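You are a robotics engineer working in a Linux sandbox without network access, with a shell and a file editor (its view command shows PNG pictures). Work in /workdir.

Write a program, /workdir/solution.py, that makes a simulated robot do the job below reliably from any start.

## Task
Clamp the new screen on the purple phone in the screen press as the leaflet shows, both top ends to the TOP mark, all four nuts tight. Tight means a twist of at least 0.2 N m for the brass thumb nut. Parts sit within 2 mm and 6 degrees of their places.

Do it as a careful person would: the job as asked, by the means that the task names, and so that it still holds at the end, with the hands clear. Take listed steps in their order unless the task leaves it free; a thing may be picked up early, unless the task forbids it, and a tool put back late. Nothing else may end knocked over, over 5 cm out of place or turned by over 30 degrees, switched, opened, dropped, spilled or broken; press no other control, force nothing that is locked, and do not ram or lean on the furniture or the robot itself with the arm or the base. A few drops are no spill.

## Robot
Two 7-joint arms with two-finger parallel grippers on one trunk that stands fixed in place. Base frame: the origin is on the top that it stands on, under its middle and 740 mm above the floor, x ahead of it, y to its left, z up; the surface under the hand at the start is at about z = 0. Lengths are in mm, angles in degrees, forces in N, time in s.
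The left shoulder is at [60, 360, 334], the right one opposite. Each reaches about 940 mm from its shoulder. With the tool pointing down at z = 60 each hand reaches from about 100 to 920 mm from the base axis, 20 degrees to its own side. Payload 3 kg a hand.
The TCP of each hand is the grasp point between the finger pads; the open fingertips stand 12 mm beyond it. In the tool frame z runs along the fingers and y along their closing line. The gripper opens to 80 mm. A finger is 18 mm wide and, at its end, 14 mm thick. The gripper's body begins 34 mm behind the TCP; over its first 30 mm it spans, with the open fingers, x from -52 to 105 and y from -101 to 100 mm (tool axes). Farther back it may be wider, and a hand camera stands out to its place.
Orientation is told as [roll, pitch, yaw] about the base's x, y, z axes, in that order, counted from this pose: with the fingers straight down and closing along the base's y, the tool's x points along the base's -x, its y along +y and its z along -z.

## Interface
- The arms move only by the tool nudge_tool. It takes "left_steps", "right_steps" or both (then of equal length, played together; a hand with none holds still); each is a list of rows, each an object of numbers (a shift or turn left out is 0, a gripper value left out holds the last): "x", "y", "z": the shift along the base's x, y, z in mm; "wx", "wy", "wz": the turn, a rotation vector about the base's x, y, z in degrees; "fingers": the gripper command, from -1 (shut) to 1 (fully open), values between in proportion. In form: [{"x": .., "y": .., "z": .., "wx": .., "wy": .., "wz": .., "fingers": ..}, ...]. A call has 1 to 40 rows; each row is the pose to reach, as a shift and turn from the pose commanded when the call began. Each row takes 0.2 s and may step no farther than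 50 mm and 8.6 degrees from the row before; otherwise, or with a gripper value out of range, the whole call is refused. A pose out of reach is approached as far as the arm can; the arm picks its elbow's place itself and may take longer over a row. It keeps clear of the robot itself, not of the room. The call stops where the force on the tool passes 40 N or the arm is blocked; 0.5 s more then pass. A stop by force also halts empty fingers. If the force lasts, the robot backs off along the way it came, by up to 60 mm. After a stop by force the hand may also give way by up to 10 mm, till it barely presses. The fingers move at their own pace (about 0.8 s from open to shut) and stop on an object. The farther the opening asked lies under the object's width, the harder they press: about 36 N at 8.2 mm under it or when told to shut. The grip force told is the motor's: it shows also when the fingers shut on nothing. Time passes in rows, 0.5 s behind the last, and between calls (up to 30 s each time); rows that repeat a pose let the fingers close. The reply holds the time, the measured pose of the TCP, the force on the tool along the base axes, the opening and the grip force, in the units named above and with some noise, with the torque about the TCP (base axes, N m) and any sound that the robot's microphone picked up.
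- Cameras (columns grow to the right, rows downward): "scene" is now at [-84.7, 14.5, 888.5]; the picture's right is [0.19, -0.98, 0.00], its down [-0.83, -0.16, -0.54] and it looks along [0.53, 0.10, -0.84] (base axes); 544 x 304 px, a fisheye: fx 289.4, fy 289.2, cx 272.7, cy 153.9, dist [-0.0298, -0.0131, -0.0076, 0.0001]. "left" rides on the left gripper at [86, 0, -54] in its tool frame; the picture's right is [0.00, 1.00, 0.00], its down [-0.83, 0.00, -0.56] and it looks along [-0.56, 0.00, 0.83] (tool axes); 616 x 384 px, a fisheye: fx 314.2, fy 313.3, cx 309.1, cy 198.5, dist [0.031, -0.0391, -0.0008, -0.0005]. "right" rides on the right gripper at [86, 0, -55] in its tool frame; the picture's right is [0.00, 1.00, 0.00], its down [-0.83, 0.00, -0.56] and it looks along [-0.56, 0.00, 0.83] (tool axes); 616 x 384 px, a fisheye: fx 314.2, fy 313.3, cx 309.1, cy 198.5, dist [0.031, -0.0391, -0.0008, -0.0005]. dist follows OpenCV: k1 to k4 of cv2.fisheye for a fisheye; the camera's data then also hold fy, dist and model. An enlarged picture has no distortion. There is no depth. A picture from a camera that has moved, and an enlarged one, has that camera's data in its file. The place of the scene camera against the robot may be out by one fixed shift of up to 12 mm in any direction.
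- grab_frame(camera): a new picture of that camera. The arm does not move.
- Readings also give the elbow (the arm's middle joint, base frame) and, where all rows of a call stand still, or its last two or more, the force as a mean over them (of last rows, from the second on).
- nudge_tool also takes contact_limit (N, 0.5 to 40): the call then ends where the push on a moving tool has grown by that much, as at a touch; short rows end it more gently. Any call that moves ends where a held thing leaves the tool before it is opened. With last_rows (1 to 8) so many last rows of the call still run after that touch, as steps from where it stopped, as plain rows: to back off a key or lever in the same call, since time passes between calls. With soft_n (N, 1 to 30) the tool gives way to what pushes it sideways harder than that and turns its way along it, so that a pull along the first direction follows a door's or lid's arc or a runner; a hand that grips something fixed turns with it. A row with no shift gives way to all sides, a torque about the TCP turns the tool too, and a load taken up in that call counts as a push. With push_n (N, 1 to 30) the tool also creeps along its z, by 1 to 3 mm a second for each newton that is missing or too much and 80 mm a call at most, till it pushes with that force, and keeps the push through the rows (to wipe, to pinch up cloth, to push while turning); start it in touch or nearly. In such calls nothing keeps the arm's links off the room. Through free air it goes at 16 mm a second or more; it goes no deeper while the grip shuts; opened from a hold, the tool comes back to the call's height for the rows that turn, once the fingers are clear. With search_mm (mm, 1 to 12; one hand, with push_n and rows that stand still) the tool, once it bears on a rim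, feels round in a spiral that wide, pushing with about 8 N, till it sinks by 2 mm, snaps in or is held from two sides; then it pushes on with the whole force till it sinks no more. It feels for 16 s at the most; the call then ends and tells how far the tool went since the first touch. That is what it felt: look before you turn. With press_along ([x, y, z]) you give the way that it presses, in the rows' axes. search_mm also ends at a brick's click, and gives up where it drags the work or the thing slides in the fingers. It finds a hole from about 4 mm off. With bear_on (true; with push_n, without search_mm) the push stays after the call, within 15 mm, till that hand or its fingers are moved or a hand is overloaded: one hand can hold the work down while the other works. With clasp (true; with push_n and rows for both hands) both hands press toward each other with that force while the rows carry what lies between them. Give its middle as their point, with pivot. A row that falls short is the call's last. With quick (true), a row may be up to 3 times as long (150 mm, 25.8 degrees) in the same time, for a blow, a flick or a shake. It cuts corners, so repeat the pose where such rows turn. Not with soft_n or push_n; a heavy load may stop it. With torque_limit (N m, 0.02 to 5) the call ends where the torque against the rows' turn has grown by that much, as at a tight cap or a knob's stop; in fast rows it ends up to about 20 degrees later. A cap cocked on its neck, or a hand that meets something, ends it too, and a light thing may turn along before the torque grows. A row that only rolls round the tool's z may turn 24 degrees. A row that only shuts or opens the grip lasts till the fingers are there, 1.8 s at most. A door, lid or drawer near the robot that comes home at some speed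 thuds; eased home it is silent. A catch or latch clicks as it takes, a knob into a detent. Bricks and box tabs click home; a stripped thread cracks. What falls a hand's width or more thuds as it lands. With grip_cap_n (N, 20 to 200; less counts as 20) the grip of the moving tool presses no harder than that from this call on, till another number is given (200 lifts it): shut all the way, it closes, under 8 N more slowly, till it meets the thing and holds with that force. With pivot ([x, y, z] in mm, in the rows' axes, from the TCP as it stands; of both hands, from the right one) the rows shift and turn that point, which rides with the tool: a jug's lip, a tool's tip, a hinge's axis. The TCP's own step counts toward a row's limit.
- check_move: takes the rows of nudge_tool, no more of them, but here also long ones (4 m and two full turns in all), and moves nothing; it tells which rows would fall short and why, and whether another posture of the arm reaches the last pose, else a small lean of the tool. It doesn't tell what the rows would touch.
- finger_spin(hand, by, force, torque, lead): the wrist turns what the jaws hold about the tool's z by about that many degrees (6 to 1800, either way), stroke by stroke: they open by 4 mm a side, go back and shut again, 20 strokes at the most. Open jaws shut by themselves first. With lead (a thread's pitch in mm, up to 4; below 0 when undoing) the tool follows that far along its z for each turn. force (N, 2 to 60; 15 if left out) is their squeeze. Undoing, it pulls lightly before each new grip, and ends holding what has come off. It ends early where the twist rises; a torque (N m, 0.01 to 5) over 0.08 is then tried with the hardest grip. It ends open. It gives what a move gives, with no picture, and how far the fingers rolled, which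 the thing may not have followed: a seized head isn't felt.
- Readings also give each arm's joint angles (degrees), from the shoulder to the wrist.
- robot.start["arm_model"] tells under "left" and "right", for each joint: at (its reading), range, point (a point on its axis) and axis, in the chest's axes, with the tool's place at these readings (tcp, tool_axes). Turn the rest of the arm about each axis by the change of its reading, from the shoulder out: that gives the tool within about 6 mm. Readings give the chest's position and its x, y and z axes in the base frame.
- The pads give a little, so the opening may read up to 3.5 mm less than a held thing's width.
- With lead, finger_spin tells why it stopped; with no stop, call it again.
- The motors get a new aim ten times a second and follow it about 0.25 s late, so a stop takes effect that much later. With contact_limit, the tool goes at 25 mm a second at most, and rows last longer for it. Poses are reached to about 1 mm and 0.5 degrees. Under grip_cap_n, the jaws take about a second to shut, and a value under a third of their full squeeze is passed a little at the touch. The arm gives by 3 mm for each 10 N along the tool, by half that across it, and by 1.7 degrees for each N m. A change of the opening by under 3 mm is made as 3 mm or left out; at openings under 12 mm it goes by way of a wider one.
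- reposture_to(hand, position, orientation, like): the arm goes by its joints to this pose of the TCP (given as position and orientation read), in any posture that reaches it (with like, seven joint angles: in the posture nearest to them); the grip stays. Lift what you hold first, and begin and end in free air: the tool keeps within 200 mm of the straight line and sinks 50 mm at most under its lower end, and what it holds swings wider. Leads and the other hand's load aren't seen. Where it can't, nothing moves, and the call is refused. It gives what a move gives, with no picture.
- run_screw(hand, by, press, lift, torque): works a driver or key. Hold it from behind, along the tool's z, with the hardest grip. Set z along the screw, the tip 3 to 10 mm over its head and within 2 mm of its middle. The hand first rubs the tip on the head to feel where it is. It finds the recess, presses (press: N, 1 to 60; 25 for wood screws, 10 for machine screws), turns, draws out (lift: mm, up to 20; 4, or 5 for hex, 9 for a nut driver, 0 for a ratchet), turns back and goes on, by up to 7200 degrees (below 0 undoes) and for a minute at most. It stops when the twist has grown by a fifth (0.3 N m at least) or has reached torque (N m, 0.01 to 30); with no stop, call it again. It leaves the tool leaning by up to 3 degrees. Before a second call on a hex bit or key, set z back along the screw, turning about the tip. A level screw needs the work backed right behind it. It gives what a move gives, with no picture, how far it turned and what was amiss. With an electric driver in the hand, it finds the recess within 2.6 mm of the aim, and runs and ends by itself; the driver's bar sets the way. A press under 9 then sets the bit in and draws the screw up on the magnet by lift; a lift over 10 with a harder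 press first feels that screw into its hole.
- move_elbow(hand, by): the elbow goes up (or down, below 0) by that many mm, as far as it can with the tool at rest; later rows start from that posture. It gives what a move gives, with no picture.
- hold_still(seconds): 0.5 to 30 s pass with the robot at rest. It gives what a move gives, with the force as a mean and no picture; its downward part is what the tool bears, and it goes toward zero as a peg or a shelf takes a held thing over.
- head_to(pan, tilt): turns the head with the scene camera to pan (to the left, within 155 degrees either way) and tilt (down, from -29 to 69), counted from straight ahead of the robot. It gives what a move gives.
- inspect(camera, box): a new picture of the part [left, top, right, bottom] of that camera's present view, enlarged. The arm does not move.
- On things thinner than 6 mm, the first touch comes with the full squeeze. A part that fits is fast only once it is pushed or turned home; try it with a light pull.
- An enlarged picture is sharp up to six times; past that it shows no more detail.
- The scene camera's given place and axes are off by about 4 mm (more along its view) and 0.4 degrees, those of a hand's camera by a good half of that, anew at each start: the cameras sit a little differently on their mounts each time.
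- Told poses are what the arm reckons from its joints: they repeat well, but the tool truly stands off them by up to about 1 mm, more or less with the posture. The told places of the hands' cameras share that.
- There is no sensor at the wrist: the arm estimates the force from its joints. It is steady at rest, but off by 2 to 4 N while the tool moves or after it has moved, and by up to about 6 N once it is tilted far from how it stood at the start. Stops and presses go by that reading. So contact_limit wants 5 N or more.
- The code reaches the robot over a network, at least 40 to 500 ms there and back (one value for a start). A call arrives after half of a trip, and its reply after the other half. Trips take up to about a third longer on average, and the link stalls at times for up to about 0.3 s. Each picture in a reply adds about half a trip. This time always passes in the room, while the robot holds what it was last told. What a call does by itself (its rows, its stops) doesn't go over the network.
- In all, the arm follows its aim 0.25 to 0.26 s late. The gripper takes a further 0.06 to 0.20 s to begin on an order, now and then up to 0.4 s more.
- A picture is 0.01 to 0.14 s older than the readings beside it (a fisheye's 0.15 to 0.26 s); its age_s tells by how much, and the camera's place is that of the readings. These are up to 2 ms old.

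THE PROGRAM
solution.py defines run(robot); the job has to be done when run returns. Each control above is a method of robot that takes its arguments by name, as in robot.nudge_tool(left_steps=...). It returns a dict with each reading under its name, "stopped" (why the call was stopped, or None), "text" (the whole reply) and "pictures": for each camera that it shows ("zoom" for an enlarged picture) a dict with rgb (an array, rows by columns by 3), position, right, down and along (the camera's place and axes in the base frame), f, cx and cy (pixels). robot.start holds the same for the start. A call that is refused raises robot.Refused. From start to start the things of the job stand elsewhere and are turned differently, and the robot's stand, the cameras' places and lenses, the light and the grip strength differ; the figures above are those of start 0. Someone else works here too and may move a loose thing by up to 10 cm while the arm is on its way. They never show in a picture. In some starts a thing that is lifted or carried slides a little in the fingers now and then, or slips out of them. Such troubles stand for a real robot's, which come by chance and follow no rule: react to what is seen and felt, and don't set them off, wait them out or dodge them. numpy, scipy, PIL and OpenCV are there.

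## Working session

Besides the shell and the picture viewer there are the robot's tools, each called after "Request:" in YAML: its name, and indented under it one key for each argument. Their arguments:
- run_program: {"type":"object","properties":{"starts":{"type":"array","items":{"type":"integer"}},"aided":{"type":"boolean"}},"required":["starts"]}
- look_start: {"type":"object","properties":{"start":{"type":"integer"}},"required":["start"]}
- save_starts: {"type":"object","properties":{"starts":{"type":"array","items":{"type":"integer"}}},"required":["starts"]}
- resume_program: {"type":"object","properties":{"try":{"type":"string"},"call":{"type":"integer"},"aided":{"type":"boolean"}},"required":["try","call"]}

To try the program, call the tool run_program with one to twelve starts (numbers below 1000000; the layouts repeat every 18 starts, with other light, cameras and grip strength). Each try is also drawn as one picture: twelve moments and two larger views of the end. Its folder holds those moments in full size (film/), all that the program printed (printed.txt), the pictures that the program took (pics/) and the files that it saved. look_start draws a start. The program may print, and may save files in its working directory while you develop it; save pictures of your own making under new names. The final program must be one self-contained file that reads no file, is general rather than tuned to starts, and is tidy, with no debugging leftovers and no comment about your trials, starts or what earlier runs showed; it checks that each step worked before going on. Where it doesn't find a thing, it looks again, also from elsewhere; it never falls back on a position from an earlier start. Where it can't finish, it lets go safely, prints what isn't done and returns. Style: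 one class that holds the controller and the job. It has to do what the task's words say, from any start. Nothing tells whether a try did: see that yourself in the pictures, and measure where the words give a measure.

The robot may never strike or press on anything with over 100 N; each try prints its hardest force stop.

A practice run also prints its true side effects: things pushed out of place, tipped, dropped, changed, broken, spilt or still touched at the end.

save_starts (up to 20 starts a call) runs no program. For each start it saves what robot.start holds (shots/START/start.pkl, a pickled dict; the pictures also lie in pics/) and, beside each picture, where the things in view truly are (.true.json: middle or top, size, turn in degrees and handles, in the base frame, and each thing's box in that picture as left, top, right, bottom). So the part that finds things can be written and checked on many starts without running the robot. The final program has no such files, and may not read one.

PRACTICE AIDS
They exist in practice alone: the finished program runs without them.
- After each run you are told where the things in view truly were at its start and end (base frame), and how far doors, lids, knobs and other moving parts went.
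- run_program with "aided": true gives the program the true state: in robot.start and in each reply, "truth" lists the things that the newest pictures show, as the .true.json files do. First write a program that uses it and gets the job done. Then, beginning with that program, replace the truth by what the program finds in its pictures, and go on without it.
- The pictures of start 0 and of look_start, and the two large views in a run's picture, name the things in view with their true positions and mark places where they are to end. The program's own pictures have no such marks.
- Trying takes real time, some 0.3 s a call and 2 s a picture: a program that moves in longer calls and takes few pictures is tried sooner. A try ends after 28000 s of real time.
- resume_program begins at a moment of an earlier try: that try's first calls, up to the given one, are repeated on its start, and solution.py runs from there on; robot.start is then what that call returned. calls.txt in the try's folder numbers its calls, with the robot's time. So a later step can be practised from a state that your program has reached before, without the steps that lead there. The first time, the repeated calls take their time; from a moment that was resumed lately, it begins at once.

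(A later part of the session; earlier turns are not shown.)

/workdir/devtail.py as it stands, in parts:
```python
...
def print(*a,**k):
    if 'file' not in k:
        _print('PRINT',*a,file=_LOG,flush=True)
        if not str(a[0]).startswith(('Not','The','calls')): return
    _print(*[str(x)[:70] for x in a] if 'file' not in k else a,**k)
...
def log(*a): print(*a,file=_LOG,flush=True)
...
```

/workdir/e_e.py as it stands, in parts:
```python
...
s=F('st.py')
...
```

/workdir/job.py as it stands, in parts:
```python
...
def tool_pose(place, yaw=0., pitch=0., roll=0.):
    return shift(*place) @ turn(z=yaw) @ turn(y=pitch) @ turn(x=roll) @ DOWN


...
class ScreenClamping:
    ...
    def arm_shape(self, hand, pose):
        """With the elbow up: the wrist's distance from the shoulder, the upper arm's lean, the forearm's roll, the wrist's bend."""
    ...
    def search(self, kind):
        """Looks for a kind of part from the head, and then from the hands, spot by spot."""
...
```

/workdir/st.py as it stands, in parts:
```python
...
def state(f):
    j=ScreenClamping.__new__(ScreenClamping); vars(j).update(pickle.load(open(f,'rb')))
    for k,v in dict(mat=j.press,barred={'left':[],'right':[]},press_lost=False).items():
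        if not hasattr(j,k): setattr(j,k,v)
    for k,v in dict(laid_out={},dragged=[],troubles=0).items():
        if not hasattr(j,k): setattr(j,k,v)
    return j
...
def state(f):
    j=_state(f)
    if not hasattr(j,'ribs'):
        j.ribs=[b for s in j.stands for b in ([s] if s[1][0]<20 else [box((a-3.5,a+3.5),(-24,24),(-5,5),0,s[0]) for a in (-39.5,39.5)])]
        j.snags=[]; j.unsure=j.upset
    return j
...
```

View /workdir/runs/030_start358/film.png

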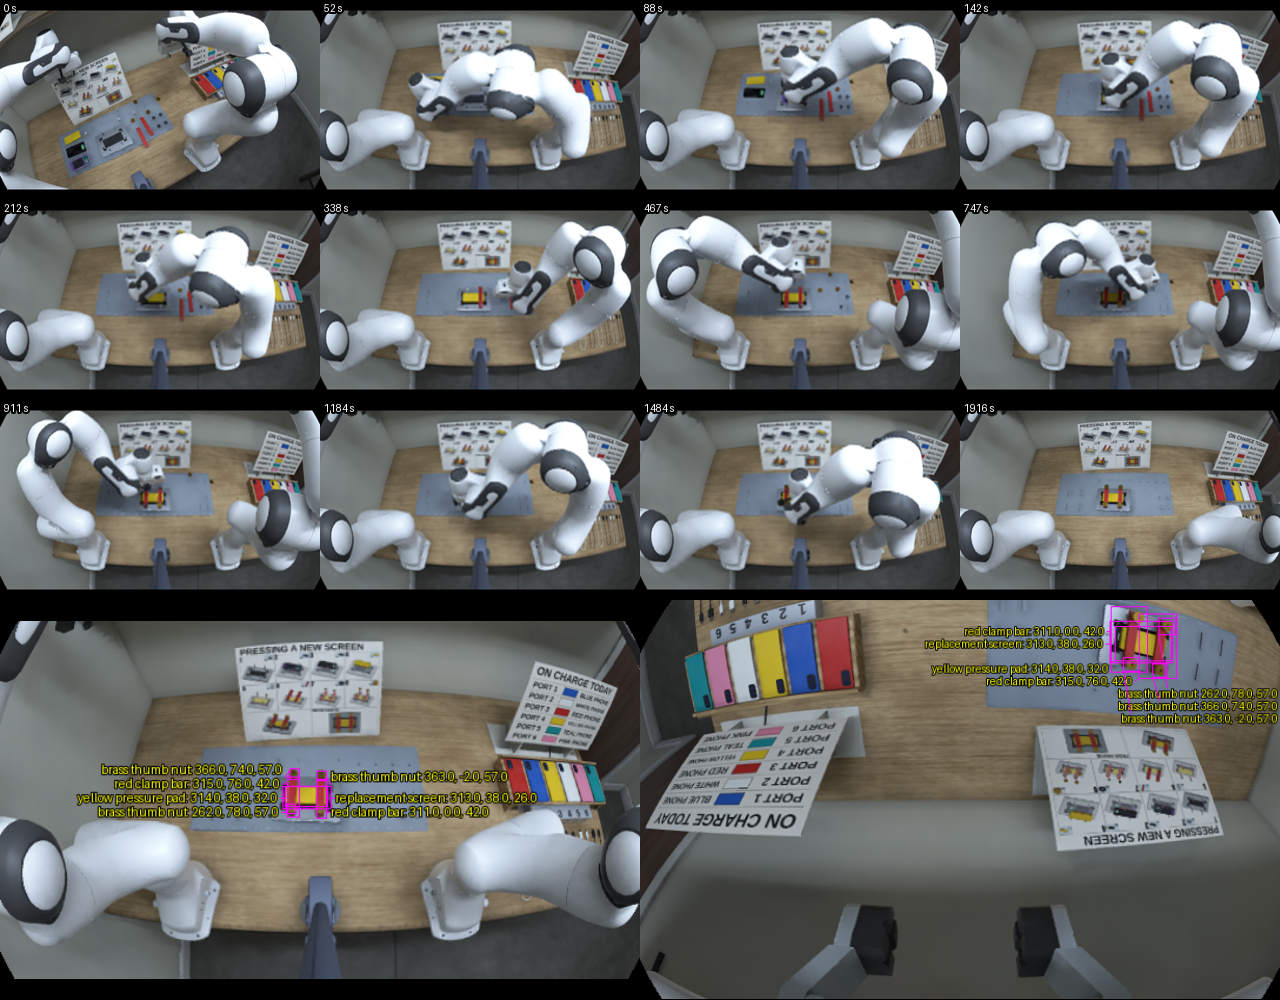

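```bash
cd /workdir && sed -n '352,580p' runs/030_start320/log.txt | grep -v "^  fit\|^PRESS" | cut -c1-190 | awk '/out of reach/{n++; if(n>2) next} !/out of reach/{n=0} {print}'
```

```text
     washer [ 218.6  -275.15   11.5 ] yaw 159.4 tilt 0.0 1.01 
     washer [ 218.56 -230.13   11.5 ] yaw 47.2 tilt 0.0 1.02 
     washer [ 278.53 -230.09   11.5 ] yaw 29.8 tilt 0.0 1.04
PLAN True bar direct right cost 1.90 pick [ 253.47 -169.95   17.3 ] yaw -177.9 lean [-0.  0.] put [263.39  72.96  51.3 ] yaw -179.9 lean [-0.  0.]
   #240 t385 nudge_tool r  p[254.3, -169.9, 49.5] o[-0.1, -0.3, -177.8] F[1.9, 1.5, 0.9] w29.3 g0 el[0, -193, 608] q7=-196 q4=168 q3=113
   #241 inspect {'camera': 'right', 'box': [117, 0, 501, 384]}
   #242 t389 nudge_tool r {'contact_limit': 8} p[253.5, -169.7, 17.4] o[-0.1, -0.3, -177.9] F[1.4, 2.6, -0.8] w29.3 g0 el[-14, -147, 570] q7=-205 q4=163 q3=124
FELT d[0.14 0.32 0.1 ] r[ 0.09  0.3  -0.  ]
   #243 t391 nudge_tool r {'grip_cap_n': 200} p[253.4, -169.6, 17.4] o[-0.1, 0.1, -177.9] F[1.4, 1.9, -0.2] w21.4 g31 el[-15, -147, 570] q7=-205 q4=163 q3=125
   #244 t393 nudge_tool r  p[253.0, -169.9, 59.1] o[-0.1, 0.0, -177.9] F[1.9, 2.1, -3.0] w21.4 g31 el[5, -212, 620] q7=-192 q4=169 q3=107
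   #246 t394 reposture_to r  p[252.8, -170.0, 59.1] o[-0.1, 0.1, -178.0] F[1.3, 2.3, -3.2] w21.4 g31 el[-59, -189, 586] q7=-194 q4=169 q3=104
   #247 t396 reposture_to r  p[252.9, -170.2, 59.0] o[-0.2, 0.0, -178.1] F[1.4, -0.9, -3.3] w21.4 g31 el[-128, -173, 525] q7=-194 q4=169 q3=102
   #248 t398 nudge_tool r  p[326.9, 56.9, 122.9] o[-0.2, 0.3, -178.7] F[2.6, 2.0, -0.2] w21.4 g31 el[-68, -121, 516] q7=-167 q4=133 q3=103
PRINT the right elbow has no room
===== recover call 248
   #250 t400 nudge_tool r  p[327.0, 56.6, 127.6] o[-0.2, 0.2, -178.7] F[0.2, 2.1, -2.7] w21.4 g31 el[-68, -123, 519] q7=-167 q4=133 q3=102
   #252 out of reach [383.05 185.55  67.4 ] yaw -150.0 lean [ 0.14 -0.04] every row is in reach
   #253 out of reach [383.05 185.55  67.4 ] yaw -150.0 lean [ 0.14 -0.04] every row is in reach
PLAN False bar staging right cost 0.29 pick [ 253.4 -169.6   17.4] yaw -177.9 lean [ 0.1 -0.1] put [383.05 185.55  17.4 ] yaw -150.0 lean [ 0.14 -0.04]
   #254 out of reach [383.55 184.9   67.4 ] yaw 60.0 lean [-0.14 -0.04] every row is in reach
   #255 out of reach [383.55 184.9   67.4 ] yaw 60.0 lean [-0.14 -0.04] every row is in reach
PLAN False bar staging right cost 0.33 pick [ 253.4 -169.6   17.4] yaw -177.9 lean [ 0.1 -0.1] put [383.55 184.9   17.4 ] yaw 60.0 lean [-0.14 -0.04]
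   #256 out of reach [383.37 184.77  67.4 ] yaw 30.0 lean [-0.14  0.04] every row is in reach
   #257 out of reach [383.37 184.77  67.4 ] yaw 30.0 lean [-0.14  0.04] every row is in reach
PLAN False bar staging right cost 0.34 pick [ 253.4 -169.6   17.4] yaw -177.9 lean [ 0.1 -0.1] put [383.37 184.77  17.4 ] yaw 30.0 lean [-0.14  0.04]
   #258 out of reach [ 308.95 -114.63   67.4 ] yaw 150.0 lean [ 0.04 -0.14] every row is in reach
   #259 out of reach [ 308.95 -114.63   67.4 ] yaw 150.0 lean [ 0.04 -0.14] every row is in reach
PLAN False bar staging right cost 0.39 pick [ 253.4 -169.6   17.4] yaw -177.9 lean [ 0.1 -0.1] put [ 308.95 -114.63   17.4 ] yaw 150.0 lean [ 0.04 -0.14]
   #260 out of reach [ 308.53 -114.57   67.4 ] yaw -150.0 lean [ 0.14 -0.04] every row is in reach
   #261 out of reach [ 308.53 -114.57   67.4 ] yaw -150.0 lean [ 0.14 -0.04] every row is in reach
PLAN False bar staging right cost 0.42 pick [ 253.4 -169.6   17.4] yaw -177.9 lean [ 0.1 -0.1] put [ 308.53 -114.57   17.4 ] yaw -150.0 lean [ 0.14 -0.04]
   #262 out of reach [ 308.86 -115.35   67.4 ] yaw 30.0 lean [-0.14  0.04] every row is in reach
   #263 out of reach [ 308.86 -115.35   67.4 ] yaw 30.0 lean [-0.14  0.04] every row is in reach
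PLAN False bar staging right cost 0.45 pick [ 253.4 -169.6   17.4] yaw -177.9 lean [ 0.1 -0.1] put [ 308.86 -115.35   17.4 ] yaw 30.0 lean [-0.14  0.04]
   #264 out of reach [ 308.44 -115.3    67.4 ] yaw -30.0 lean [-0.04  0.14] every row is in reach
   #265 out of reach [ 308.44 -115.3    67.4 ] yaw -30.0 lean [-0.04  0.14] every row is in reach
PLAN False bar staging right cost 0.47 pick [ 253.4 -169.6   17.4] yaw -177.9 lean [ 0.1 -0.1] put [ 308.44 -115.3    17.4 ] yaw -30.0 lean [-0.04  0.14]
   #266 out of reach [382.88 185.41  67.4 ] yaw -120.0 lean [0.14 0.04] every row is in reach
   #267 out of reach [382.88 185.41  67.4 ] yaw -120.0 lean [0.14 0.04] every row is in reach
PLAN False bar staging right cost 0.72 pick [ 253.4 -169.6   17.4] yaw -177.9 lean [ 0.1 -0.1] put [382.88 185.41  17.4 ] yaw -120.0 lean [0.14 0.04]
   #268 out of reach [ 233.75 -114.67   67.4 ] yaw 180.0 lean [ 0.1 -0.1] every row is in reach
   #269 out of reach [ 233.75 -114.67   67.4 ] yaw 180.0 lean [ 0.1 -0.1] every row is in reach
PLAN False bar staging right cost 0.85 pick [ 253.4 -169.6   17.4] yaw -177.9 lean [ 0.1 -0.1] put [ 233.75 -114.67   17.4 ] yaw 180.0 lean [ 0.1 -0.1]
   #270 out of reach [ 233.95 -114.75   67.4 ] yaw 150.0 lean [ 0.04 -0.14] every row is in reach
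   #271 out of reach [ 233.95 -114.75   67.4 ] yaw 150.0 lean [ 0.04 -0.14] every row is in reach
PLAN False bar staging right cost 0.87 pick [ 253.4 -169.6   17.4] yaw -177.9 lean [ 0.1 -0.1] put [ 233.95 -114.75   17.4 ] yaw 150.0 lean [ 0.04 -0.14]
   #272 out of reach [ 253.4 -169.6   31.4] yaw -177.9 lean [ 0.1 -0.1] every row is in reach
   #273 out of reach [ 253.4 -169.6   31.4] yaw -177.9 lean [ 0.1 -0.1] every row is in reach
PRINT there is no free way for the right hand
===== recover call 275
   #277 t404 nudge_tool r  p[326.9, 56.6, 133.1] o[-0.2, 0.2, -178.7] F[2.6, 2.2, -3.0] w21.4 g31 el[-69, -125, 521] q7=-167 q4=133 q3=102
   #279 out of reach [ 233.53 -114.69   67.4 ] yaw -150.0 lean [ 0.14 -0.04] every row is in reach
   #280 out of reach [ 233.53 -114.69   67.4 ] yaw -150.0 lean [ 0.14 -0.04] every row is in reach
PLAN False bar staging right cost 0.87 pick [ 253.4 -169.6   17.4] yaw -177.9 lean [ 0.1 -0.1] put [ 233.53 -114.69   17.4 ] yaw -150.0 lean [ 0.14 -0.04]
   #281 out of reach [ 233.86 -115.47   67.4 ] yaw 30.0 lean [-0.14  0.04] every row is in reach
PLAN True bar staging right cost 0.92 pick [ 253.4 -169.6   17.4] yaw -177.9 lean [ 0.1 -0.1] put [ 233.86 -115.47   17.4 ] yaw 30.0 lean [-0.14  0.04]
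   #283 out of reach [ 233.86 -115.47   31.4 ] yaw 30.0 lean [-0.14  0.04] every row is in reach
   #284 out of reach [ 233.86 -115.47   31.4 ] yaw 30.0 lean [-0.14  0.04] every row is in reach
PRINT there is no free way for the right hand
===== recover call 286
   #288 t407 nudge_tool r  p[327.1, 57.0, 137.9] o[-0.2, 0.2, -178.7] F[2.0, -0.1, -1.1] w21.4 g30 el[-70, -127, 523] q7=-166 q4=133 q3=101
PLAN True bar staging right cost 0.93 pick [ 253.4 -169.6   17.4] yaw -177.9 lean [ 0.1 -0.1] put [ 233.44 -115.42   17.4 ] yaw -30.0 lean [-0.04  0.14]
   #291 out of reach [ 233.44 -115.42   31.4 ] yaw -30.0 lean [-0.04  0.14] every row is in reach
   #292 out of reach [ 233.44 -115.42   31.4 ] yaw -30.0 lean [-0.04  0.14] every row is in reach
PRINT there is no free way for the right hand
===== recover call 294
   #296 t410 nudge_tool r  p[326.8, 56.9, 143.1] o[-0.2, 0.2, -178.7] F[2.3, 1.5, -1.2] w21.4 g31 el[-70, -129, 525] q7=-166 q4=133 q3=100
PLAN True bar staging right cost 0.94 pick [ 253.4 -169.6   17.4] yaw -177.9 lean [ 0.1 -0.1] put [ 233.64 -115.5    17.4 ] yaw -0.0 lean [-0.1  0.1]
   #299 out of reach [ 233.64 -115.5    31.4 ] yaw -0.0 lean [-0.1  0.1] every row is in reach
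   #300 out of reach [ 233.64 -115.5    31.4 ] yaw -0.0 lean [-0.1  0.1] every row is in reach
PRINT there is no free way for the right hand
===== recover call 302
   #304 t413 nudge_tool r  p[326.3, 56.7, 148.0] o[-0.2, 0.2, -178.7] F[2.9, 1.3, -2.5] w21.4 g31 el[-71, -132, 527] q7=-166 q4=134 q3=99
   #306 out of reach [ 253.4 -169.6   31.4] yaw -177.9 lean [ 0.1 -0.1] every row is in reach
   #307 out of reach [ 253.4 -169.6   31.4] yaw -177.9 lean [ 0.1 -0.1] every row is in reach
PRINT there is no free way for the right hand
===== recover call 309
   #311 t415 nudge_tool r  p[326.1, 56.6, 153.0] o[-0.2, 0.2, -178.7] F[2.1, -0.1, -2.8] w21.4 g31 el[-72, -134, 530] q7=-165 q4=134 q3=98
   #313 out of reach [ 253.4 -169.6   31.4] yaw -177.9 lean [ 0.1 -0.1] every row is in reach
   #314 out of reach [ 253.4 -169.6   31.4] yaw -177.9 lean [ 0.1 -0.1] every row is in reach
PRINT there is no free way for the right hand
===== recover call 316
   #318 t417 nudge_tool r  p[326.1, 56.8, 157.9] o[-0.2, 0.2, -178.7] F[2.8, -0.2, -3.3] w21.4 g31 el[-73, -136, 531] q7=-165 q4=134 q3=98
   #321 t420 nudge_tool r  p[274.8, -104.5, 88.9] o[0.0, 0.1, -178.6] F[1.9, 1.1, -1.4] w21.4 g31 el[-103, -178, 550] q7=-183 q4=160 q3=97
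   #322 t422 reposture_to r  p[274.8, -105.0, 88.9] o[0.0, -0.1, -178.2] F[2.6, -0.6, -0.9] w21.4 g31 el[-21, -213, 614] q7=-175 q4=162 q3=97
   #323 t423 reposture_to r  p[274.5, -105.5, 88.8] o[0.0, -0.1, -178.2] F[1.4, -0.3, -2.2] w21.4 g31 el[-6, -221, 622] q7=-173 q4=163 q3=97
   #324 t424 reposture_to r  p[274.4, -105.2, 89.0] o[0.1, 0.1, -178.3] F[1.4, 0.4, -1.9] w21.4 g31 el[71, -270, 648] q7=-151 q4=167 q3=90
   #325 t425 reposture_to r  p[274.6, -105.2, 89.1] o[0.1, 0.1, -178.3] F[1.7, -0.4, -1.5] w21.4 g30 el[75, -273, 648] q7=-149 q4=167 q3=88
   #326 t427 reposture_to r  p[274.2, -105.1, 89.3] o[-0.4, 0.2, -178.3] F[2.1, 0.8, -2.7] w21.4 g31 el[98, -291, 651] q7=-139 q4=168 q3=67
   #327 t428 reposture_to r  p[274.2, -105.1, 89.2] o[-0.4, 0.2, -178.3] F[0.7, 1.5, -3.5] w21.4 g31 el[102, -295, 651] q7=-136 q4=168 q3=56
   #328 t430 reposture_to r  p[274.2, -105.1, 89.0] o[-0.4, 0.2, -178.3] F[0.7, 1.5, -2.2] w21.4 g31 el[106, -298, 651] q7=-134 q4=168 q3=35
   #329 t431 reposture_to r  p[274.2, -105.1, 89.0] o[-0.4, 0.2, -178.3] F[0.6, 1.6, -2.3] w21.4 g31 el[106, -298, 651] q7=-134 q4=168 q3=35
   #330 t436 nudge_tool r  p[253.0, -169.5, 31.3] o[0.0, 0.1, -177.8] F[2.0, 2.0, -1.7] w21.4 g31 el[-89, -150, 535] q7=-199 q4=166 q3=113
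   #331 t439 nudge_tool r {'contact_limit': 6} p[252.9, -169.3, 17.4] o[0.0, 0.1, -177.8] F[3.3, 1.2, -0.6] w21.4 g31 el[-87, -137, 521] q7=-201 q4=164 q3=117 STOP stopped in row 10 (right h
FELT d[-0.5  0.3  1. ] r[-0.1 -0.   0.1]
   #332 t440 nudge_tool r  p[252.9, -169.3, 17.4] o[0.0, 0.1, -177.8] F[3.2, 1.1, 0.0] w29.4 g0 el[-87, -137, 521] q7=-201 q4=164 q3=117
   #333 t443 nudge_tool r  p[253.1, -169.5, 94.8] o[0.1, 0.1, -177.8] F[-1.1, 1.4, -1.8] w29.4 g0 el[-118, -218, 568] q7=-187 q4=172 q3=88
   #334 t445 reposture_to r  p[253.7, -170.1, 94.8] o[0.0, 0.1, -177.8] F[1.3, 1.3, 0.4] w29.4 g0 el[-38, -256, 628] q7=-180 q4=173 q3=78
   #335 t446 reposture_to r  p[253.5, -170.2, 94.8] o[0.1, 0.2, -177.8] F[0.8, 0.8, -0.3] w29.4 g0 el[-25, -263, 634] q7=-178 q4=174 q3=75
   #336 t447 reposture_to r  p[253.5, -170.1, 94.8] o[0.0, 0.1, -177.8] F[0.7, 0.7, -0.4] w29.4 g0 el[-25, -263, 634] q7=-178 q4=174 q3=75
   #337 t448 reposture_to r  p[253.5, -170.2, 94.8] o[0.0, 0.1, -177.8] F[0.8, 0.6, -0.1] w29.4 g0 el[-25, -263, 634] q7=-178 q4=174 q3=75
   #338 t449 reposture_to r  p[253.5, -170.2, 94.8] o[0.0, 0.1, -177.8] F[0.9, 0.6, -0.2] w29.4 g0 el[-25, -263, 634] q7=-178 q4=174 q3=75
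   #339 t450 reposture_to r  p[253.5, -170.2, 94.8] o[0.0, 0.1, -177.8] F[0.6, 0.6, -0.4] w29.4 g0 el[-25, -263, 634] q7=-178 q4=174 q3=75
   #341 t451 reposture_to r  p[253.5, -170.2, 94.8] o[0.0, 0.1, -177.8] F[0.7, 0.7, -0.3] w29.4 g0 el[-25, -263, 634] q7=-178 q4=174 q3=75
   #342 t452 reposture_to r  p[253.5, -170.2, 94.8] o[0.0, 0.1, -177.8] F[0.7, 0.8, -0.2] w29.4 g0 el[-25, -263, 634] q7=-178 q4=174 q3=75
   #343 t453 reposture_to r  p[253.5, -170.2, 94.8] o[0.0, 0.1, -177.8] F[0.7, 0.7, -0.2] w29.4 g0 el[-25, -263, 634] q7=-178 q4=174 q3=75
   #344 t454 reposture_to r  p[253.5, -170.2, 94.8] o[0.0, 0.1, -177.8] F[0.7, 0.6, -0.3] w29.4 g0 el[-25, -263, 634] q7=-178 q4=174 q3=75
   #345 t459 nudge_tool r  p[261.2, -138.0, 115.7] o[-12.3, 10.1, 23.1] F[2.1, 1.2, -2.2] w79.4 g0 el[-153, -174, 498] q7=-17 q4=159 q3=91
   #346 t461 reposture_to r  p[261.1, -137.8, 115.9] o[-12.7, 10.3, 23.2] F[3.3, 1.5, -1.2] w79.4 g0 el[-93, -206, 578] q7=-7 q4=161 q3=87
   #347 t462 reposture_to r  p[262.0, -137.6, 116.0] o[-12.7, 10.3, 23.2] F[2.0, 0.7, 0.5] w79.4 g0 el[-42, -236, 618] q7=3 q4=162 q3=81
   #348 t464 reposture_to r  p[261.1, -137.9, 115.9] o[-12.7, 10.3, 23.2] F[0.9, 0.6, 0.7] w79.4 g0 el[2, -266, 641] q7=13 q4=164 q3=71
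   #349 t465 reposture_to r  p[261.2, -137.8, 115.5] o[-12.2, 10.1, 23.3] F[2.3, 1.4, 0.3] w79.4 g0 el[34, -289, 652] q7=21 q4=164 q3=58
   #350 t466 reposture_to r  p[261.3, -137.6, 115.7] o[-12.2, 10.1, 23.3] F[1.3, 1.7, 1.4] w79.4 g0 el[53, -303, 656] q7=26 q4=164 q3=44
   #351 t468 reposture_to r  p[261.3, -137.6, 115.8] o[-12.2, 10.1, 23.3] F[3.0, 0.2, -0.4] w79.4 g0 el[68, -316, 658] q7=30 q4=164 q3=26
   #352 t469 reposture_to r  p[261.2, -137.7, 115.8] o[-12.2, 10.1, 23.2] F[2.9, 1.0, 0.3] w79.4 g0 el[77, -323, 658] q7=32 q4=164 q3=13
   #353 t471 nudge_tool r  p[263.4, -129.7, 120.5] o[-20.0, 0.1, -15.1] F[3.1, -1.2, 0.2] w79.4 g0 el[84, -314, 656] q7=74 q4=160 q3=17
   #354 inspect {'camera': 'right', 'box': [163, 9, 454, 301]}
STOCK 0.8s 
     bar [ 253.46 -169.9     8.  ] yaw 2.6 tilt 0.0 1.01 
     nut [ 177.77 -249.73   10.5 ] yaw 79.1 tilt 0.0 0.96 
     nut [ 319.23 -241.36   10.5 ] yaw -153.1 tilt 0.0 0.98 
     washer [ 279.18 -275.53   11.5 ] yaw 22.3 tilt 0.0 1.00 
     washer [ 218.9 -230.5   11.5] yaw 87.4 tilt 0.0 1.03 
     washer [ 283.07 -236.59    4.5 ] yaw 121.8 tilt 0.0 1.03 
     washer [ 218.97 -275.71   11.5 ] yaw 80.0 tilt 0.0 1.05
PLAN True bar direct right cost 1.93 pick [ 253.46 -169.9    17.3 ] yaw 2.6 lean [ 0. -0.] put [263.39  72.96  51.3 ] yaw 0.1 lean [ 0. -0.]
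   #358 t478 nudge_tool r  p[253.6, -170.6, 49.7] o[0.0, -0.1, 2.5] F[0.7, 0.8, -1.0] w29.0 g0 el[-47, -179, 584] q7=-17 q4=168 q3=109
   #359 inspect {'camera': 'right', 'box': [119, 0, 503, 384]}
   #360 t483 nudge_tool r {'contact_limit': 8} p[253.3, -169.3, 17.4] o[0.0, 0.0, 2.5] F[1.2, 0.7, -2.0] w29.0 g0 el[-50, -140, 549] q7=-24 q4=164 q3=120
FELT d[-0.06  0.55  0.1 ] r[0.   0.   0.32]
   #361 t484 nudge_tool r {'grip_cap_n': 200} p[253.3, -169.3, 17.4] o[0.0, 0.0, 2.0] F[1.7, 0.2, -0.8] w21.4 g31 el[-49, -140, 550] q7=-23 q4=164 q3=120
   #362 t486 nudge_tool r  p[253.1, -170.0, 59.0] o[0.0, -0.1, 2.0] F[2.8, 0.1, -2.4] w21.4 g31 el[-45, -193, 594] q7=-14 q4=169 q3=104
   #364 t488 reposture_to r  p[252.8, -170.1, 59.3] o[0.0, 0.0, 2.0] F[1.9, 0.7, -2.1] w21.4 g31 el[-109, -176, 545] q7=-14 q4=168 q3=103
   #365 t491 nudge_tool r  p[327.0, 56.9, 122.9] o[0.0, 0.0, 1.2] F[2.3, -0.6, -0.9] w21.4 g31 el[-67, -121, 516] q7=13 q4=133 q3=103
PRINT the right elbow has no room
===== recover call 365
   #367 t493 nudge_tool r  p[326.6, 56.9, 127.7] o[0.0, 0.0, 1.3] F[2.7, -0.8, -2.7] w21.4 g31 el[-68, -123, 518] q7=13 q4=133 q3=102
   #369 out of reach [ 253.3 -169.3   31.4] yaw 2.0 lean [ 0. -0.] every row is in reach
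   #370 out of reach [ 253.3 -169.3   31.4] yaw 2.0 lean [ 0. -0.] every row is in reach
PRINT there is no free way for the right hand
===== recover call 372
   #374 t495 nudge_tool r  p[327.0, 56.7, 132.7] o[0.0, 0.0, 1.3] F[3.3, 1.3, -4.3] w21.4 g31 el[-68, -125, 520] q7=13 q4=133 q3=102
   #376 out of reach [ 253.3 -169.3   31.4] yaw 2.0 lean [ 0. -0.] every row is in reach
   #377 out of reach [ 253.3 -169.3   31.4] yaw 2.0 lean [ 0. -0.] every row is in reach
PRINT there is no free way for the right hand
===== recover call 379
   #381 t497 nudge_tool r  p[327.1, 56.9, 137.8] o[0.0, 0.0, 1.3] F[1.0, 0.7, -3.1] w21.4 g31 el[-69, -127, 522] q7=14 q4=133 q3=101
   #383 out of reach [ 253.3 -169.3   31.4] yaw 2.0 lean [ 0. -0.] every row is in reach
   #384 out of reach [ 253.3 -169.3   31.4] yaw 2.0 lean [ 0. -0.] every row is in reach
PRINT there is no free way for the right hand
===== recover call 386
   #388 t500 nudge_tool r  p[326.3, 56.9, 142.9] o[0.0, 0.0, 1.3] F[2.4, 0.1, -1.8] w21.4 g31 el[-71, -129, 525] q7=14 q4=133 q3=100
   #390 out of reach [ 253.3 -169.3   31.4] yaw 2.0 lean [ 0. -0.] every row is in reach
   #391 out of reach [ 253.3 -169.3   31.4] yaw 2.0 lean [ 0. -0.] every row is in reach
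PRINT there is no free way for the right hand
===== recover call 393
   #395 t502 nudge_tool r  p[326.2, 56.7, 147.7] o[0.0, 0.0, 1.3] F[2.7, -0.3, -1.8] w21.4 g31 el[-71, -131, 526] q7=14 q4=133 q3=99
   #397 out of reach [ 253.3 -169.3   31.4] yaw 2.0 lean [ 0. -0.] every row is in reach
   #398 out of reach [ 253.3 -169.3   31.4] yaw 2.0 lean [ 0. -0.] every row is in reach
PRINT there is no free way for the right hand
===== recover call 400
   #402 t504 nudge_tool r  p[326.5, 56.9, 152.4] o[0.0, 0.0, 1.3] F[0.9, 0.8, -1.4] w21.4 g31 el[-72, -133, 528] q7=15 q4=133 q3=98
   #404 out of reach [ 253.3 -169.3   31.4] yaw 2.0 lean [ 0. -0.] every row is in reach
   #405 out of reach [ 253.3 -169.3   31.4] yaw 2.0 lean [ 0. -0.] every row is in reach
PRINT there is no free way for the right hand
===== recover call 407
   #409 t507 nudge_tool r  p[326.6, 56.7, 157.4] o[0.0, 0.0, 1.3] F[2.0, 0.1, -2.4] w21.4 g31 el[-72, -135, 530] q7=15 q4=133 q3=98
   #412 t509 nudge_tool r  p[274.0, -105.0, 89.1] o[0.0, 0.0, 1.4] F[0.6, 0.4, -2.3] w21.4 g31 el[-104, -178, 550] q7=-2 q4=161 q3=97
   #413 t511 reposture_to r  p[274.4, -104.8, 88.7] o[0.0, 0.2, 1.7] F[2.1, -0.3, -1.5] w21.4 g31 el[-32, -207, 608] q7=3 q4=162 q3=98
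   #414 t512 reposture_to r  p[274.3, -105.0, 88.6] o[0.1, 0.0, 1.7] F[1.5, -0.3, -1.2] w21.4 g30 el[25, -238, 635] q7=13 q4=164 q3=97
   #415 t514 reposture_to r  p[273.9, -104.7, 88.8] o[0.0, 0.0, 1.6] F[1.9, -0.8, -1.4] w21.4 g31 el[63, -264, 646] q7=26 q4=166 q3=92
   #416 t515 reposture_to r  p[274.0, -104.9, 88.7] o[-0.1, 0.0, 1.6] F[2.3, 1.0, -1.7] w21.4 g30 el[84, -279, 650] q7=35 q4=167 q3=85
   #417 t516 reposture_to r  p[273.9, -104.8, 88.7] o[-0.1, 0.0, 1.6] F[1.5, 0.5, -1.1] w21.4 g31 el[99, -291, 651] q7=43 q4=168 q3=69
   #418 t518 reposture_to r  p[273.8, -104.8, 88.8] o[-0.1, 0.0, 1.7] F[1.9, 0.7, -1.2] w21.4 g31 el[102, -294, 651] q7=44 q4=168 q3=59
   #419 t519 reposture_to r  p[273.9, -104.7, 88.8] o[-0.1, 0.0, 1.6] F[2.0, 1.9, -0.4] w21.4 g31 el[106, -297, 651] q7=46 q4=168 q3=39
   #420 t520 reposture_to r  p[273.9, -104.8, 88.8] o[-0.1, 0.0, 1.6] F[2.2, 1.8, -0.3] w21.4 g31 el[106, -297, 651] q7=46 q4=168 q3=39
   #421 t525 nudge_tool r  p[253.1, -169.2, 31.2] o[-0.1, 0.0, 2.1] F[2.9, 0.8, -2.2] w21.4 g30 el[-15, -164, 584] q7=-21 q4=165 q3=120
   #422 t528 nudge_tool r {'contact_limit': 6} p[253.1, -169.3, 17.4] o[-0.1, 0.0, 2.1] F[1.3, 1.2, 1.6] w21.4 g31 el[-20, -146, 567] q7=-24 q4=163 q3=124 STOP stopped in row 10 (right hand)
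FELT d[-0.2  0.   1. ] r[-0.1 -0.   0.1]
   #423 t529 nudge_tool r  p[253.1, -169.3, 17.4] o[-0.1, 0.0, 2.1] F[1.3, 0.9, 1.2] w29.4 g0 el[-20, -146, 567] q7=-24 q4=163 q3=124
   #424 t532 nudge_tool r  p[253.7, -169.1, 95.1] o[-0.1, 0.0, 2.1] F[1.0, 0.6, -1.4] w29.4 g0 el[-55, -246, 617] q7=-2 q4=173 q3=81
   #425 t533 reposture_to r  p[253.0, -169.1, 94.9] o[-0.1, 0.0, 2.1] F[1.7, 2.5, 0.3] w29.4 g0 el[-23, -264, 635] q7=3 q4=174 q3=75
   #426 t534 reposture_to r  p[253.0, -169.0, 94.9] o[-0.1, 0.0, 2.1] F[1.7, 2.5, 0.3] w29.4 g0 el[-24, -264, 635] q7=3 q4=174 q3=75
   #427 t535 reposture_to r  p[253.0, -169.0, 94.9] o[-0.1, 0.0, 2.1] F[1.8, 2.5, 0.3] w29.4 g0 el[-24, -264, 635] q7=3 q4=174 q3=75
   #428 t536 reposture_to r  p[253.0, -169.0, 94.9] o[-0.1, 0.0, 2.1] F[1.6, 2.5, 0.2] w29.4 g0 el[-24, -264, 635] q7=3 q4=174 q3=75
   #429 t537 reposture_to r  p[253.0, -169.0, 94.9] o[-0.1, 0.0, 2.1] F[1.9, 2.4, 0.2] w29.4 g0 el[-24, -264, 635] q7=3 q4=174 q3=75
   #431 t539 reposture_to r  p[253.0, -169.0, 94.9] o[-0.1, 0.0, 2.1] F[1.8, 2.4, 0.2] w29.4 g0 el[-24, -264, 635] q7=3 q4=174 q3=75
   #432 t540 reposture_to r  p[253.0, -169.0, 94.9] o[-0.1, 0.0, 2.1] F[1.6, 2.6, 0.3] w29.4 g0 el[-24, -264, 635] q7=3 q4=174 q3=75
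   #433 t541 reposture_to r  p[253.0, -169.0, 94.9] o[-0.1, 0.0, 2.1] F[1.7, 2.5, 0.1] w29.4 g0 el[-24, -264, 635] q7=3 q4=174 q3=75
   #434 t542 reposture_to r  p[253.0, -169.0, 94.9] o[-0.1, 0.0, 2.1] F[1.7, 2.4, 0.1] w29.4 g0 el[-24, -264, 635] q7=3 q4=174 q3=75
   #435 t545 nudge_tool r  p[460.1, -360.4, 270.1] o[-0.1, -0.1, 0.1] F[0.6, 1.1, -2.5] w29.4 g0 el[29, -247, 639] q7=-19 q4=150 q3=45
   #436 t546 reposture_to r  p[459.7, -360.3, 269.8] o[-0.1, -0.1, 0.1] F[1.4, -0.7, 0.2] w29.4 g0 el[25, -291, 651] q7=-12 q4=150 q3=31
   #437 t548 reposture_to r  p[459.6, -359.9, 270.3] o[-0.1, -0.1, 0.1] F[3.3, -0.2, 0.2] w29.4 g0 el[23, -328, 657] q7=-6 q4=151 q3=15
   #438 t549 reposture_to r  p[459.9, -360.8, 270.1] o[-0.1, -0.1, 0.1] F[2.4, 0.3, -0.1] w29.4 g0 el[23, -362, 659] q7=0 q4=151 q3=-1
   #439 t552 nudge_tool r  p[369.9, -360.2, 660.0] o[-0.1, -0.1, 0.1] F[1.2, 1.6, -1.7] w29.4 g0 el[-42, -362, 644] q7=0 q4=100 q3=-0
   #440 t555 nudge_tool l  p[459.8, 360.4, 270.0] o[0.0, 0.0, 0.1] F[-0.8, 0.0, 1.3] w80.0 g0 el[24, 371, 658] q7=2 q4=151 q3=-5
   #442 t560 nudge_tool l  p[342.7, -11.9, 153.1] o[0.1, 0.0, -70.5] F[-0.9, 0.9, -0.2] w80.0 g0 el[137, 285, 642] q7=-14 q4=144 q3=32
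```

```bash
cd /workdir && cat > t64.py <<'E'
from t35 import *
import glob
from job import *
j=state('runs/030_start320/'+sorted([f.split('/')[-1] for f in glob.glob('runs/030_start320/state_*.pkl')],key=lambda s:int(s[6:-4]))[3])
R=[]
for f in sorted(glob.glob('runs/0[23]*_start*/log.txt')):
    if int(f[5:8])<27: continue
    for l in open(f):
        m=re.search(r'nudge_tool (\w) .*?p(\[.*?\]) o(\[.*?\]).* el(\[.*?\]) q7=(\S+) q4=(\S+) q3=(-?\d+)',l)
        if m:
            h={'l':'left','r':'right'}[m.group(1)]; p,o,el=map(eval,m.group(2,3,4))
            pose=tool_pose(p,o[2],o[1],o[0])
            span,lean,roll,bend=j.arm_shape(h,pose)
            R.append((h=='left',span,lean,roll,float(m.group(6)),abs(float(m.group(7)))))
R=np.array(R)
for left in (0,1):
    for lo in range(180,330,10):
        S=R[(R[:,0]==left)&(R[:,1]>=lo)&(R[:,1]<lo+10)]
        if len(S): print(left,lo,len(S),'q4 %.0f'%np.median(S[:,4]),'|q3| med %.0f p90 %.0f max %.0f'%(np.median(S[:,5]),np.percentile(S[:,5],90),S[:,5].max()))
E
python t64.py
```

```text
0 180 2 q4 172 |q3| med 84 p90 87 max 88
0 190 18 q4 174 |q3| med 57 p90 105 max 109
0 200 17 q4 171 |q3| med 36 p90 113 max 120
0 210 37 q4 173 |q3| med 37 p90 122 max 125
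0 220 42 q4 170 |q3| med 16 p90 38 max 54
0 230 73 q4 169 |q3| med 14 p90 46 max 87
0 240 55 q4 167 |q3| med 6 p90 50 max 97
0 250 45 q4 166 |q3| med 10 p90 63 max 90
0 260 48 q4 165 |q3| med 16 p90 53 max 91
0 270 129 q4 162 |q3| med 21 p90 50 max 104
0 280 109 q4 161 |q3| med 15 p90 38 max 59
0 290 100 q4 159 |q3| med 14 p90 32 max 76
0 300 194 q4 158 |q3| med 11 p90 30 max 57
0 310 166 q4 156 |q3| med 10 p90 30 max 137
0 320 123 q4 154 |q3| med 14 p90 36 max 67
1 250 6 q4 165 |q3| med 18 p90 30 max 30
1 260 67 q4 164 |q3| med 20 p90 30 max 46
1 270 33 q4 163 |q3| med 15 p90 29 max 59
1 280 30 q4 161 |q3| med 10 p90 38 max 75
1 290 152 q4 159 |q3| med 21 p90 44 max 73
1 300 300 q4 157 |q3| med 19 p90 45 max 86
1 310 143 q4 156 |q3| med 19 p90 48 max 79
1 320 116 q4 153 |q3| med 16 p90 40 max 63
```

```bash
cd /workdir && cat > t65.py <<'E'
from t35 import *
import glob
from job import *
j=state('runs/030_start320/'+sorted([f.split('/')[-1] for f in glob.glob('runs/030_start320/state_*.pkl')],key=lambda s:int(s[6:-4]))[3])
for f in sorted(glob.glob('runs/0[23]*_start*/log.txt')):
    if int(f[5:8])<22: continue
    last=-99
    for i,l in enumerate(open(f)):
        m=re.search(r'nudge_tool (\w) .*?p(\[.*?\]) o(\[.*?\]).* el(\[.*?\]) q7=(\S+) q4=(\S+) q3=(-?\d+)',l)
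        if m:
            h={'l':'left','r':'right'}[m.group(1)]; p,o,el=map(eval,m.group(2,3,4))
            pose=tool_pose(p,o[2],o[1],o[0])
            span,lean,roll,bend=j.arm_shape(h,pose)
            if h=='right' and span<235 and 'contact_limit' in l or abs(float(m.group(7)))>85:
                if i-last>40: print(f.split('/')[1],i+1,h[0],[round(v) for v in p],[round(v) for v in o],'span %.0f lean %.0f roll %.0f q4 %s q3 %s'%(span,lean,roll,m.group(6),m.group(7)),el)
                last=i
E
python t65.py
```

```text
022_start10 368 r [303, -220, 17] [0, 0, 2] span 222 lean 16 roll 2 q4 162 q3 -53 [55, -138, 573]
022_start11 702 l [315, 73, 142] [0, 0, 150] span 296 lean -6 roll 0 q4 158 q3 109 [152, 376, 647]
022_start11 879 l [314, 75, 143] [0, 0, 150] span 295 lean -6 roll 0 q4 157 q3 99 [188, 415, 629]
022_start12 586 l [211, -3, 143] [0, 0, 120] span 305 lean -4 roll 0 q4 155 q3 97 [190, 354, 634]
022_start13 716 l [261, 25, 143] [0, 0, 150] span 303 lean -5 roll 0 q4 156 q3 102 [169, 362, 642]
022_start16 375 r [328, -230, 21] [0, 0, -171] span 235 lean 15 roll 1 q4 168 q3 10 [201, -274, 616]
022_start6 742 l [261, 23, 143] [0, 0, 150] span 305 lean -4 roll 1 q4 156 q3 102 [167, 359, 643]
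022_start8 572 l [262, -2, 142] [0, 0, 135] span 327 lean -1 roll 0 q4 152 q3 91 [175, 340, 639]
023_start3 245 r [305, -197, 64] [-8, -14, 179] span 243 lean 3 roll 50 q4 169 q3 -105 [184, -397, 634]
024_start0 312 r [303, -220, 20] [0, 0, -178] span 220 lean 15 roll 1 q4 169 q3 -19 [207, -283, 615]
024_start1 199 r [211, -103, 38] [0, 0, 0] span 227 lean 10 roll 2 q4 169 q3 -1 [105, -226, 628]
024_start17 448 l [210, -3, 132] [0, 0, 180] span 306 lean -2 roll 0 q4 156 q3 94 [172, 335, 640]
024_start9 313 r [303, -216, 20] [0, 0, -180] span 222 lean 15 roll 1 q4 169 q3 -16 [207, -283, 615]
025_start1 225 r [210, -103, 38] [0, 0, 0] span 227 lean 10 roll 2 q4 169 q3 0 [107, -227, 628]
025_start10 344 r [304, -220, 17] [0, 0, 2] span 223 lean 16 roll 2 q4 162 q3 1 [180, -230, 608]
025_start10 1150 l [456, 338, 256] [0, 0, -7] span 336 lean -20 roll 0 q4 150 q3 -124 [29, 206, 620]
025_start17 669 r [258, -142, 50] [0, 0, -60] span 220 lean 6 roll 0 q4 164 q3 111 [-37, -176, 586]
025_start4 932 r [246, -94, 26] [0, -18, 63] span 226 lean 24 roll 26 q4 172 q3 10 [200, -210, 588]
027_start0 298 r [303, -219, 20] [3, 0, -178] span 223 lean 14 roll 26 q4 165 q3 -14 [211, -293, 616]
027_start1 167 r [210, -103, 40] [0, 0, -15] span 227 lean 10 roll 2 q4 167 q3 9 [166, -265, 628]
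027_start1 269 r [316, -103, 112] [0, 0, -180] span 275 lean -2 roll 0 q4 162 q3 104 [141, -345, 650]
027_start10 341 r [303, -220, 18] [0, 0, 2] span 221 lean 16 roll 0 q4 161 q3 -3 [174, -223, 608]
027_start17 566 l [211, -3, 142] [0, 0, 120] span 306 lean -4 roll 1 q4 154 q3 -86 [217, 368, 620]
027_start4 880 r [289, -111, 28] [-4, -20, 73] span 234 lean 25 roll 43 q4 151 q3 -18 [132, -196, 607]
027_start6 912 r [288, -147, 19] [0, -30, 56] span 222 lean 39 roll 58 q4 161 q3 -35 [119, -196, 610]
027_start6 1013 r [294, -148, 32] [0, -6, 33] span 233 lean 14 roll 14 q4 153 q3 19 [185, -224, 603]
028_start0 417 r [302, -219, 20] [0, 0, -178] span 220 lean 15 roll 1 q4 170 q3 -16 [206, -283, 616]
028_start3 404 r [280, -183, 26] [0, 0, 174] span 218 lean 13 roll 0 q4 164 q3 0 [212, -301, 617]
029_start1 170 r [211, -104, 70] [0, 0, -15] span 217 lean 0 roll 1 q4 173 q3 -40 [100, -285, 649]
029_start9 1312 r [254, -37, 109] [0, -22, 5] span 254 lean 2 roll 73 q4 166 q3 -90 [10, -244, 635]
030_start262 434 r [303, -219, 18] [0, 0, 2] span 223 lean 15 roll 1 q4 162 q3 -5 [170, -222, 609]
030_start320 356 r [254, -170, 50] [0, 0, -178] span 200 lean 5 roll 3 q4 168 q3 113 [0, -193, 608]
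030_start361 176 r [211, -103, 70] [0, 0, -180] span 219 lean 0 roll 1 q4 173 q3 -38 [101, -286, 650]
```

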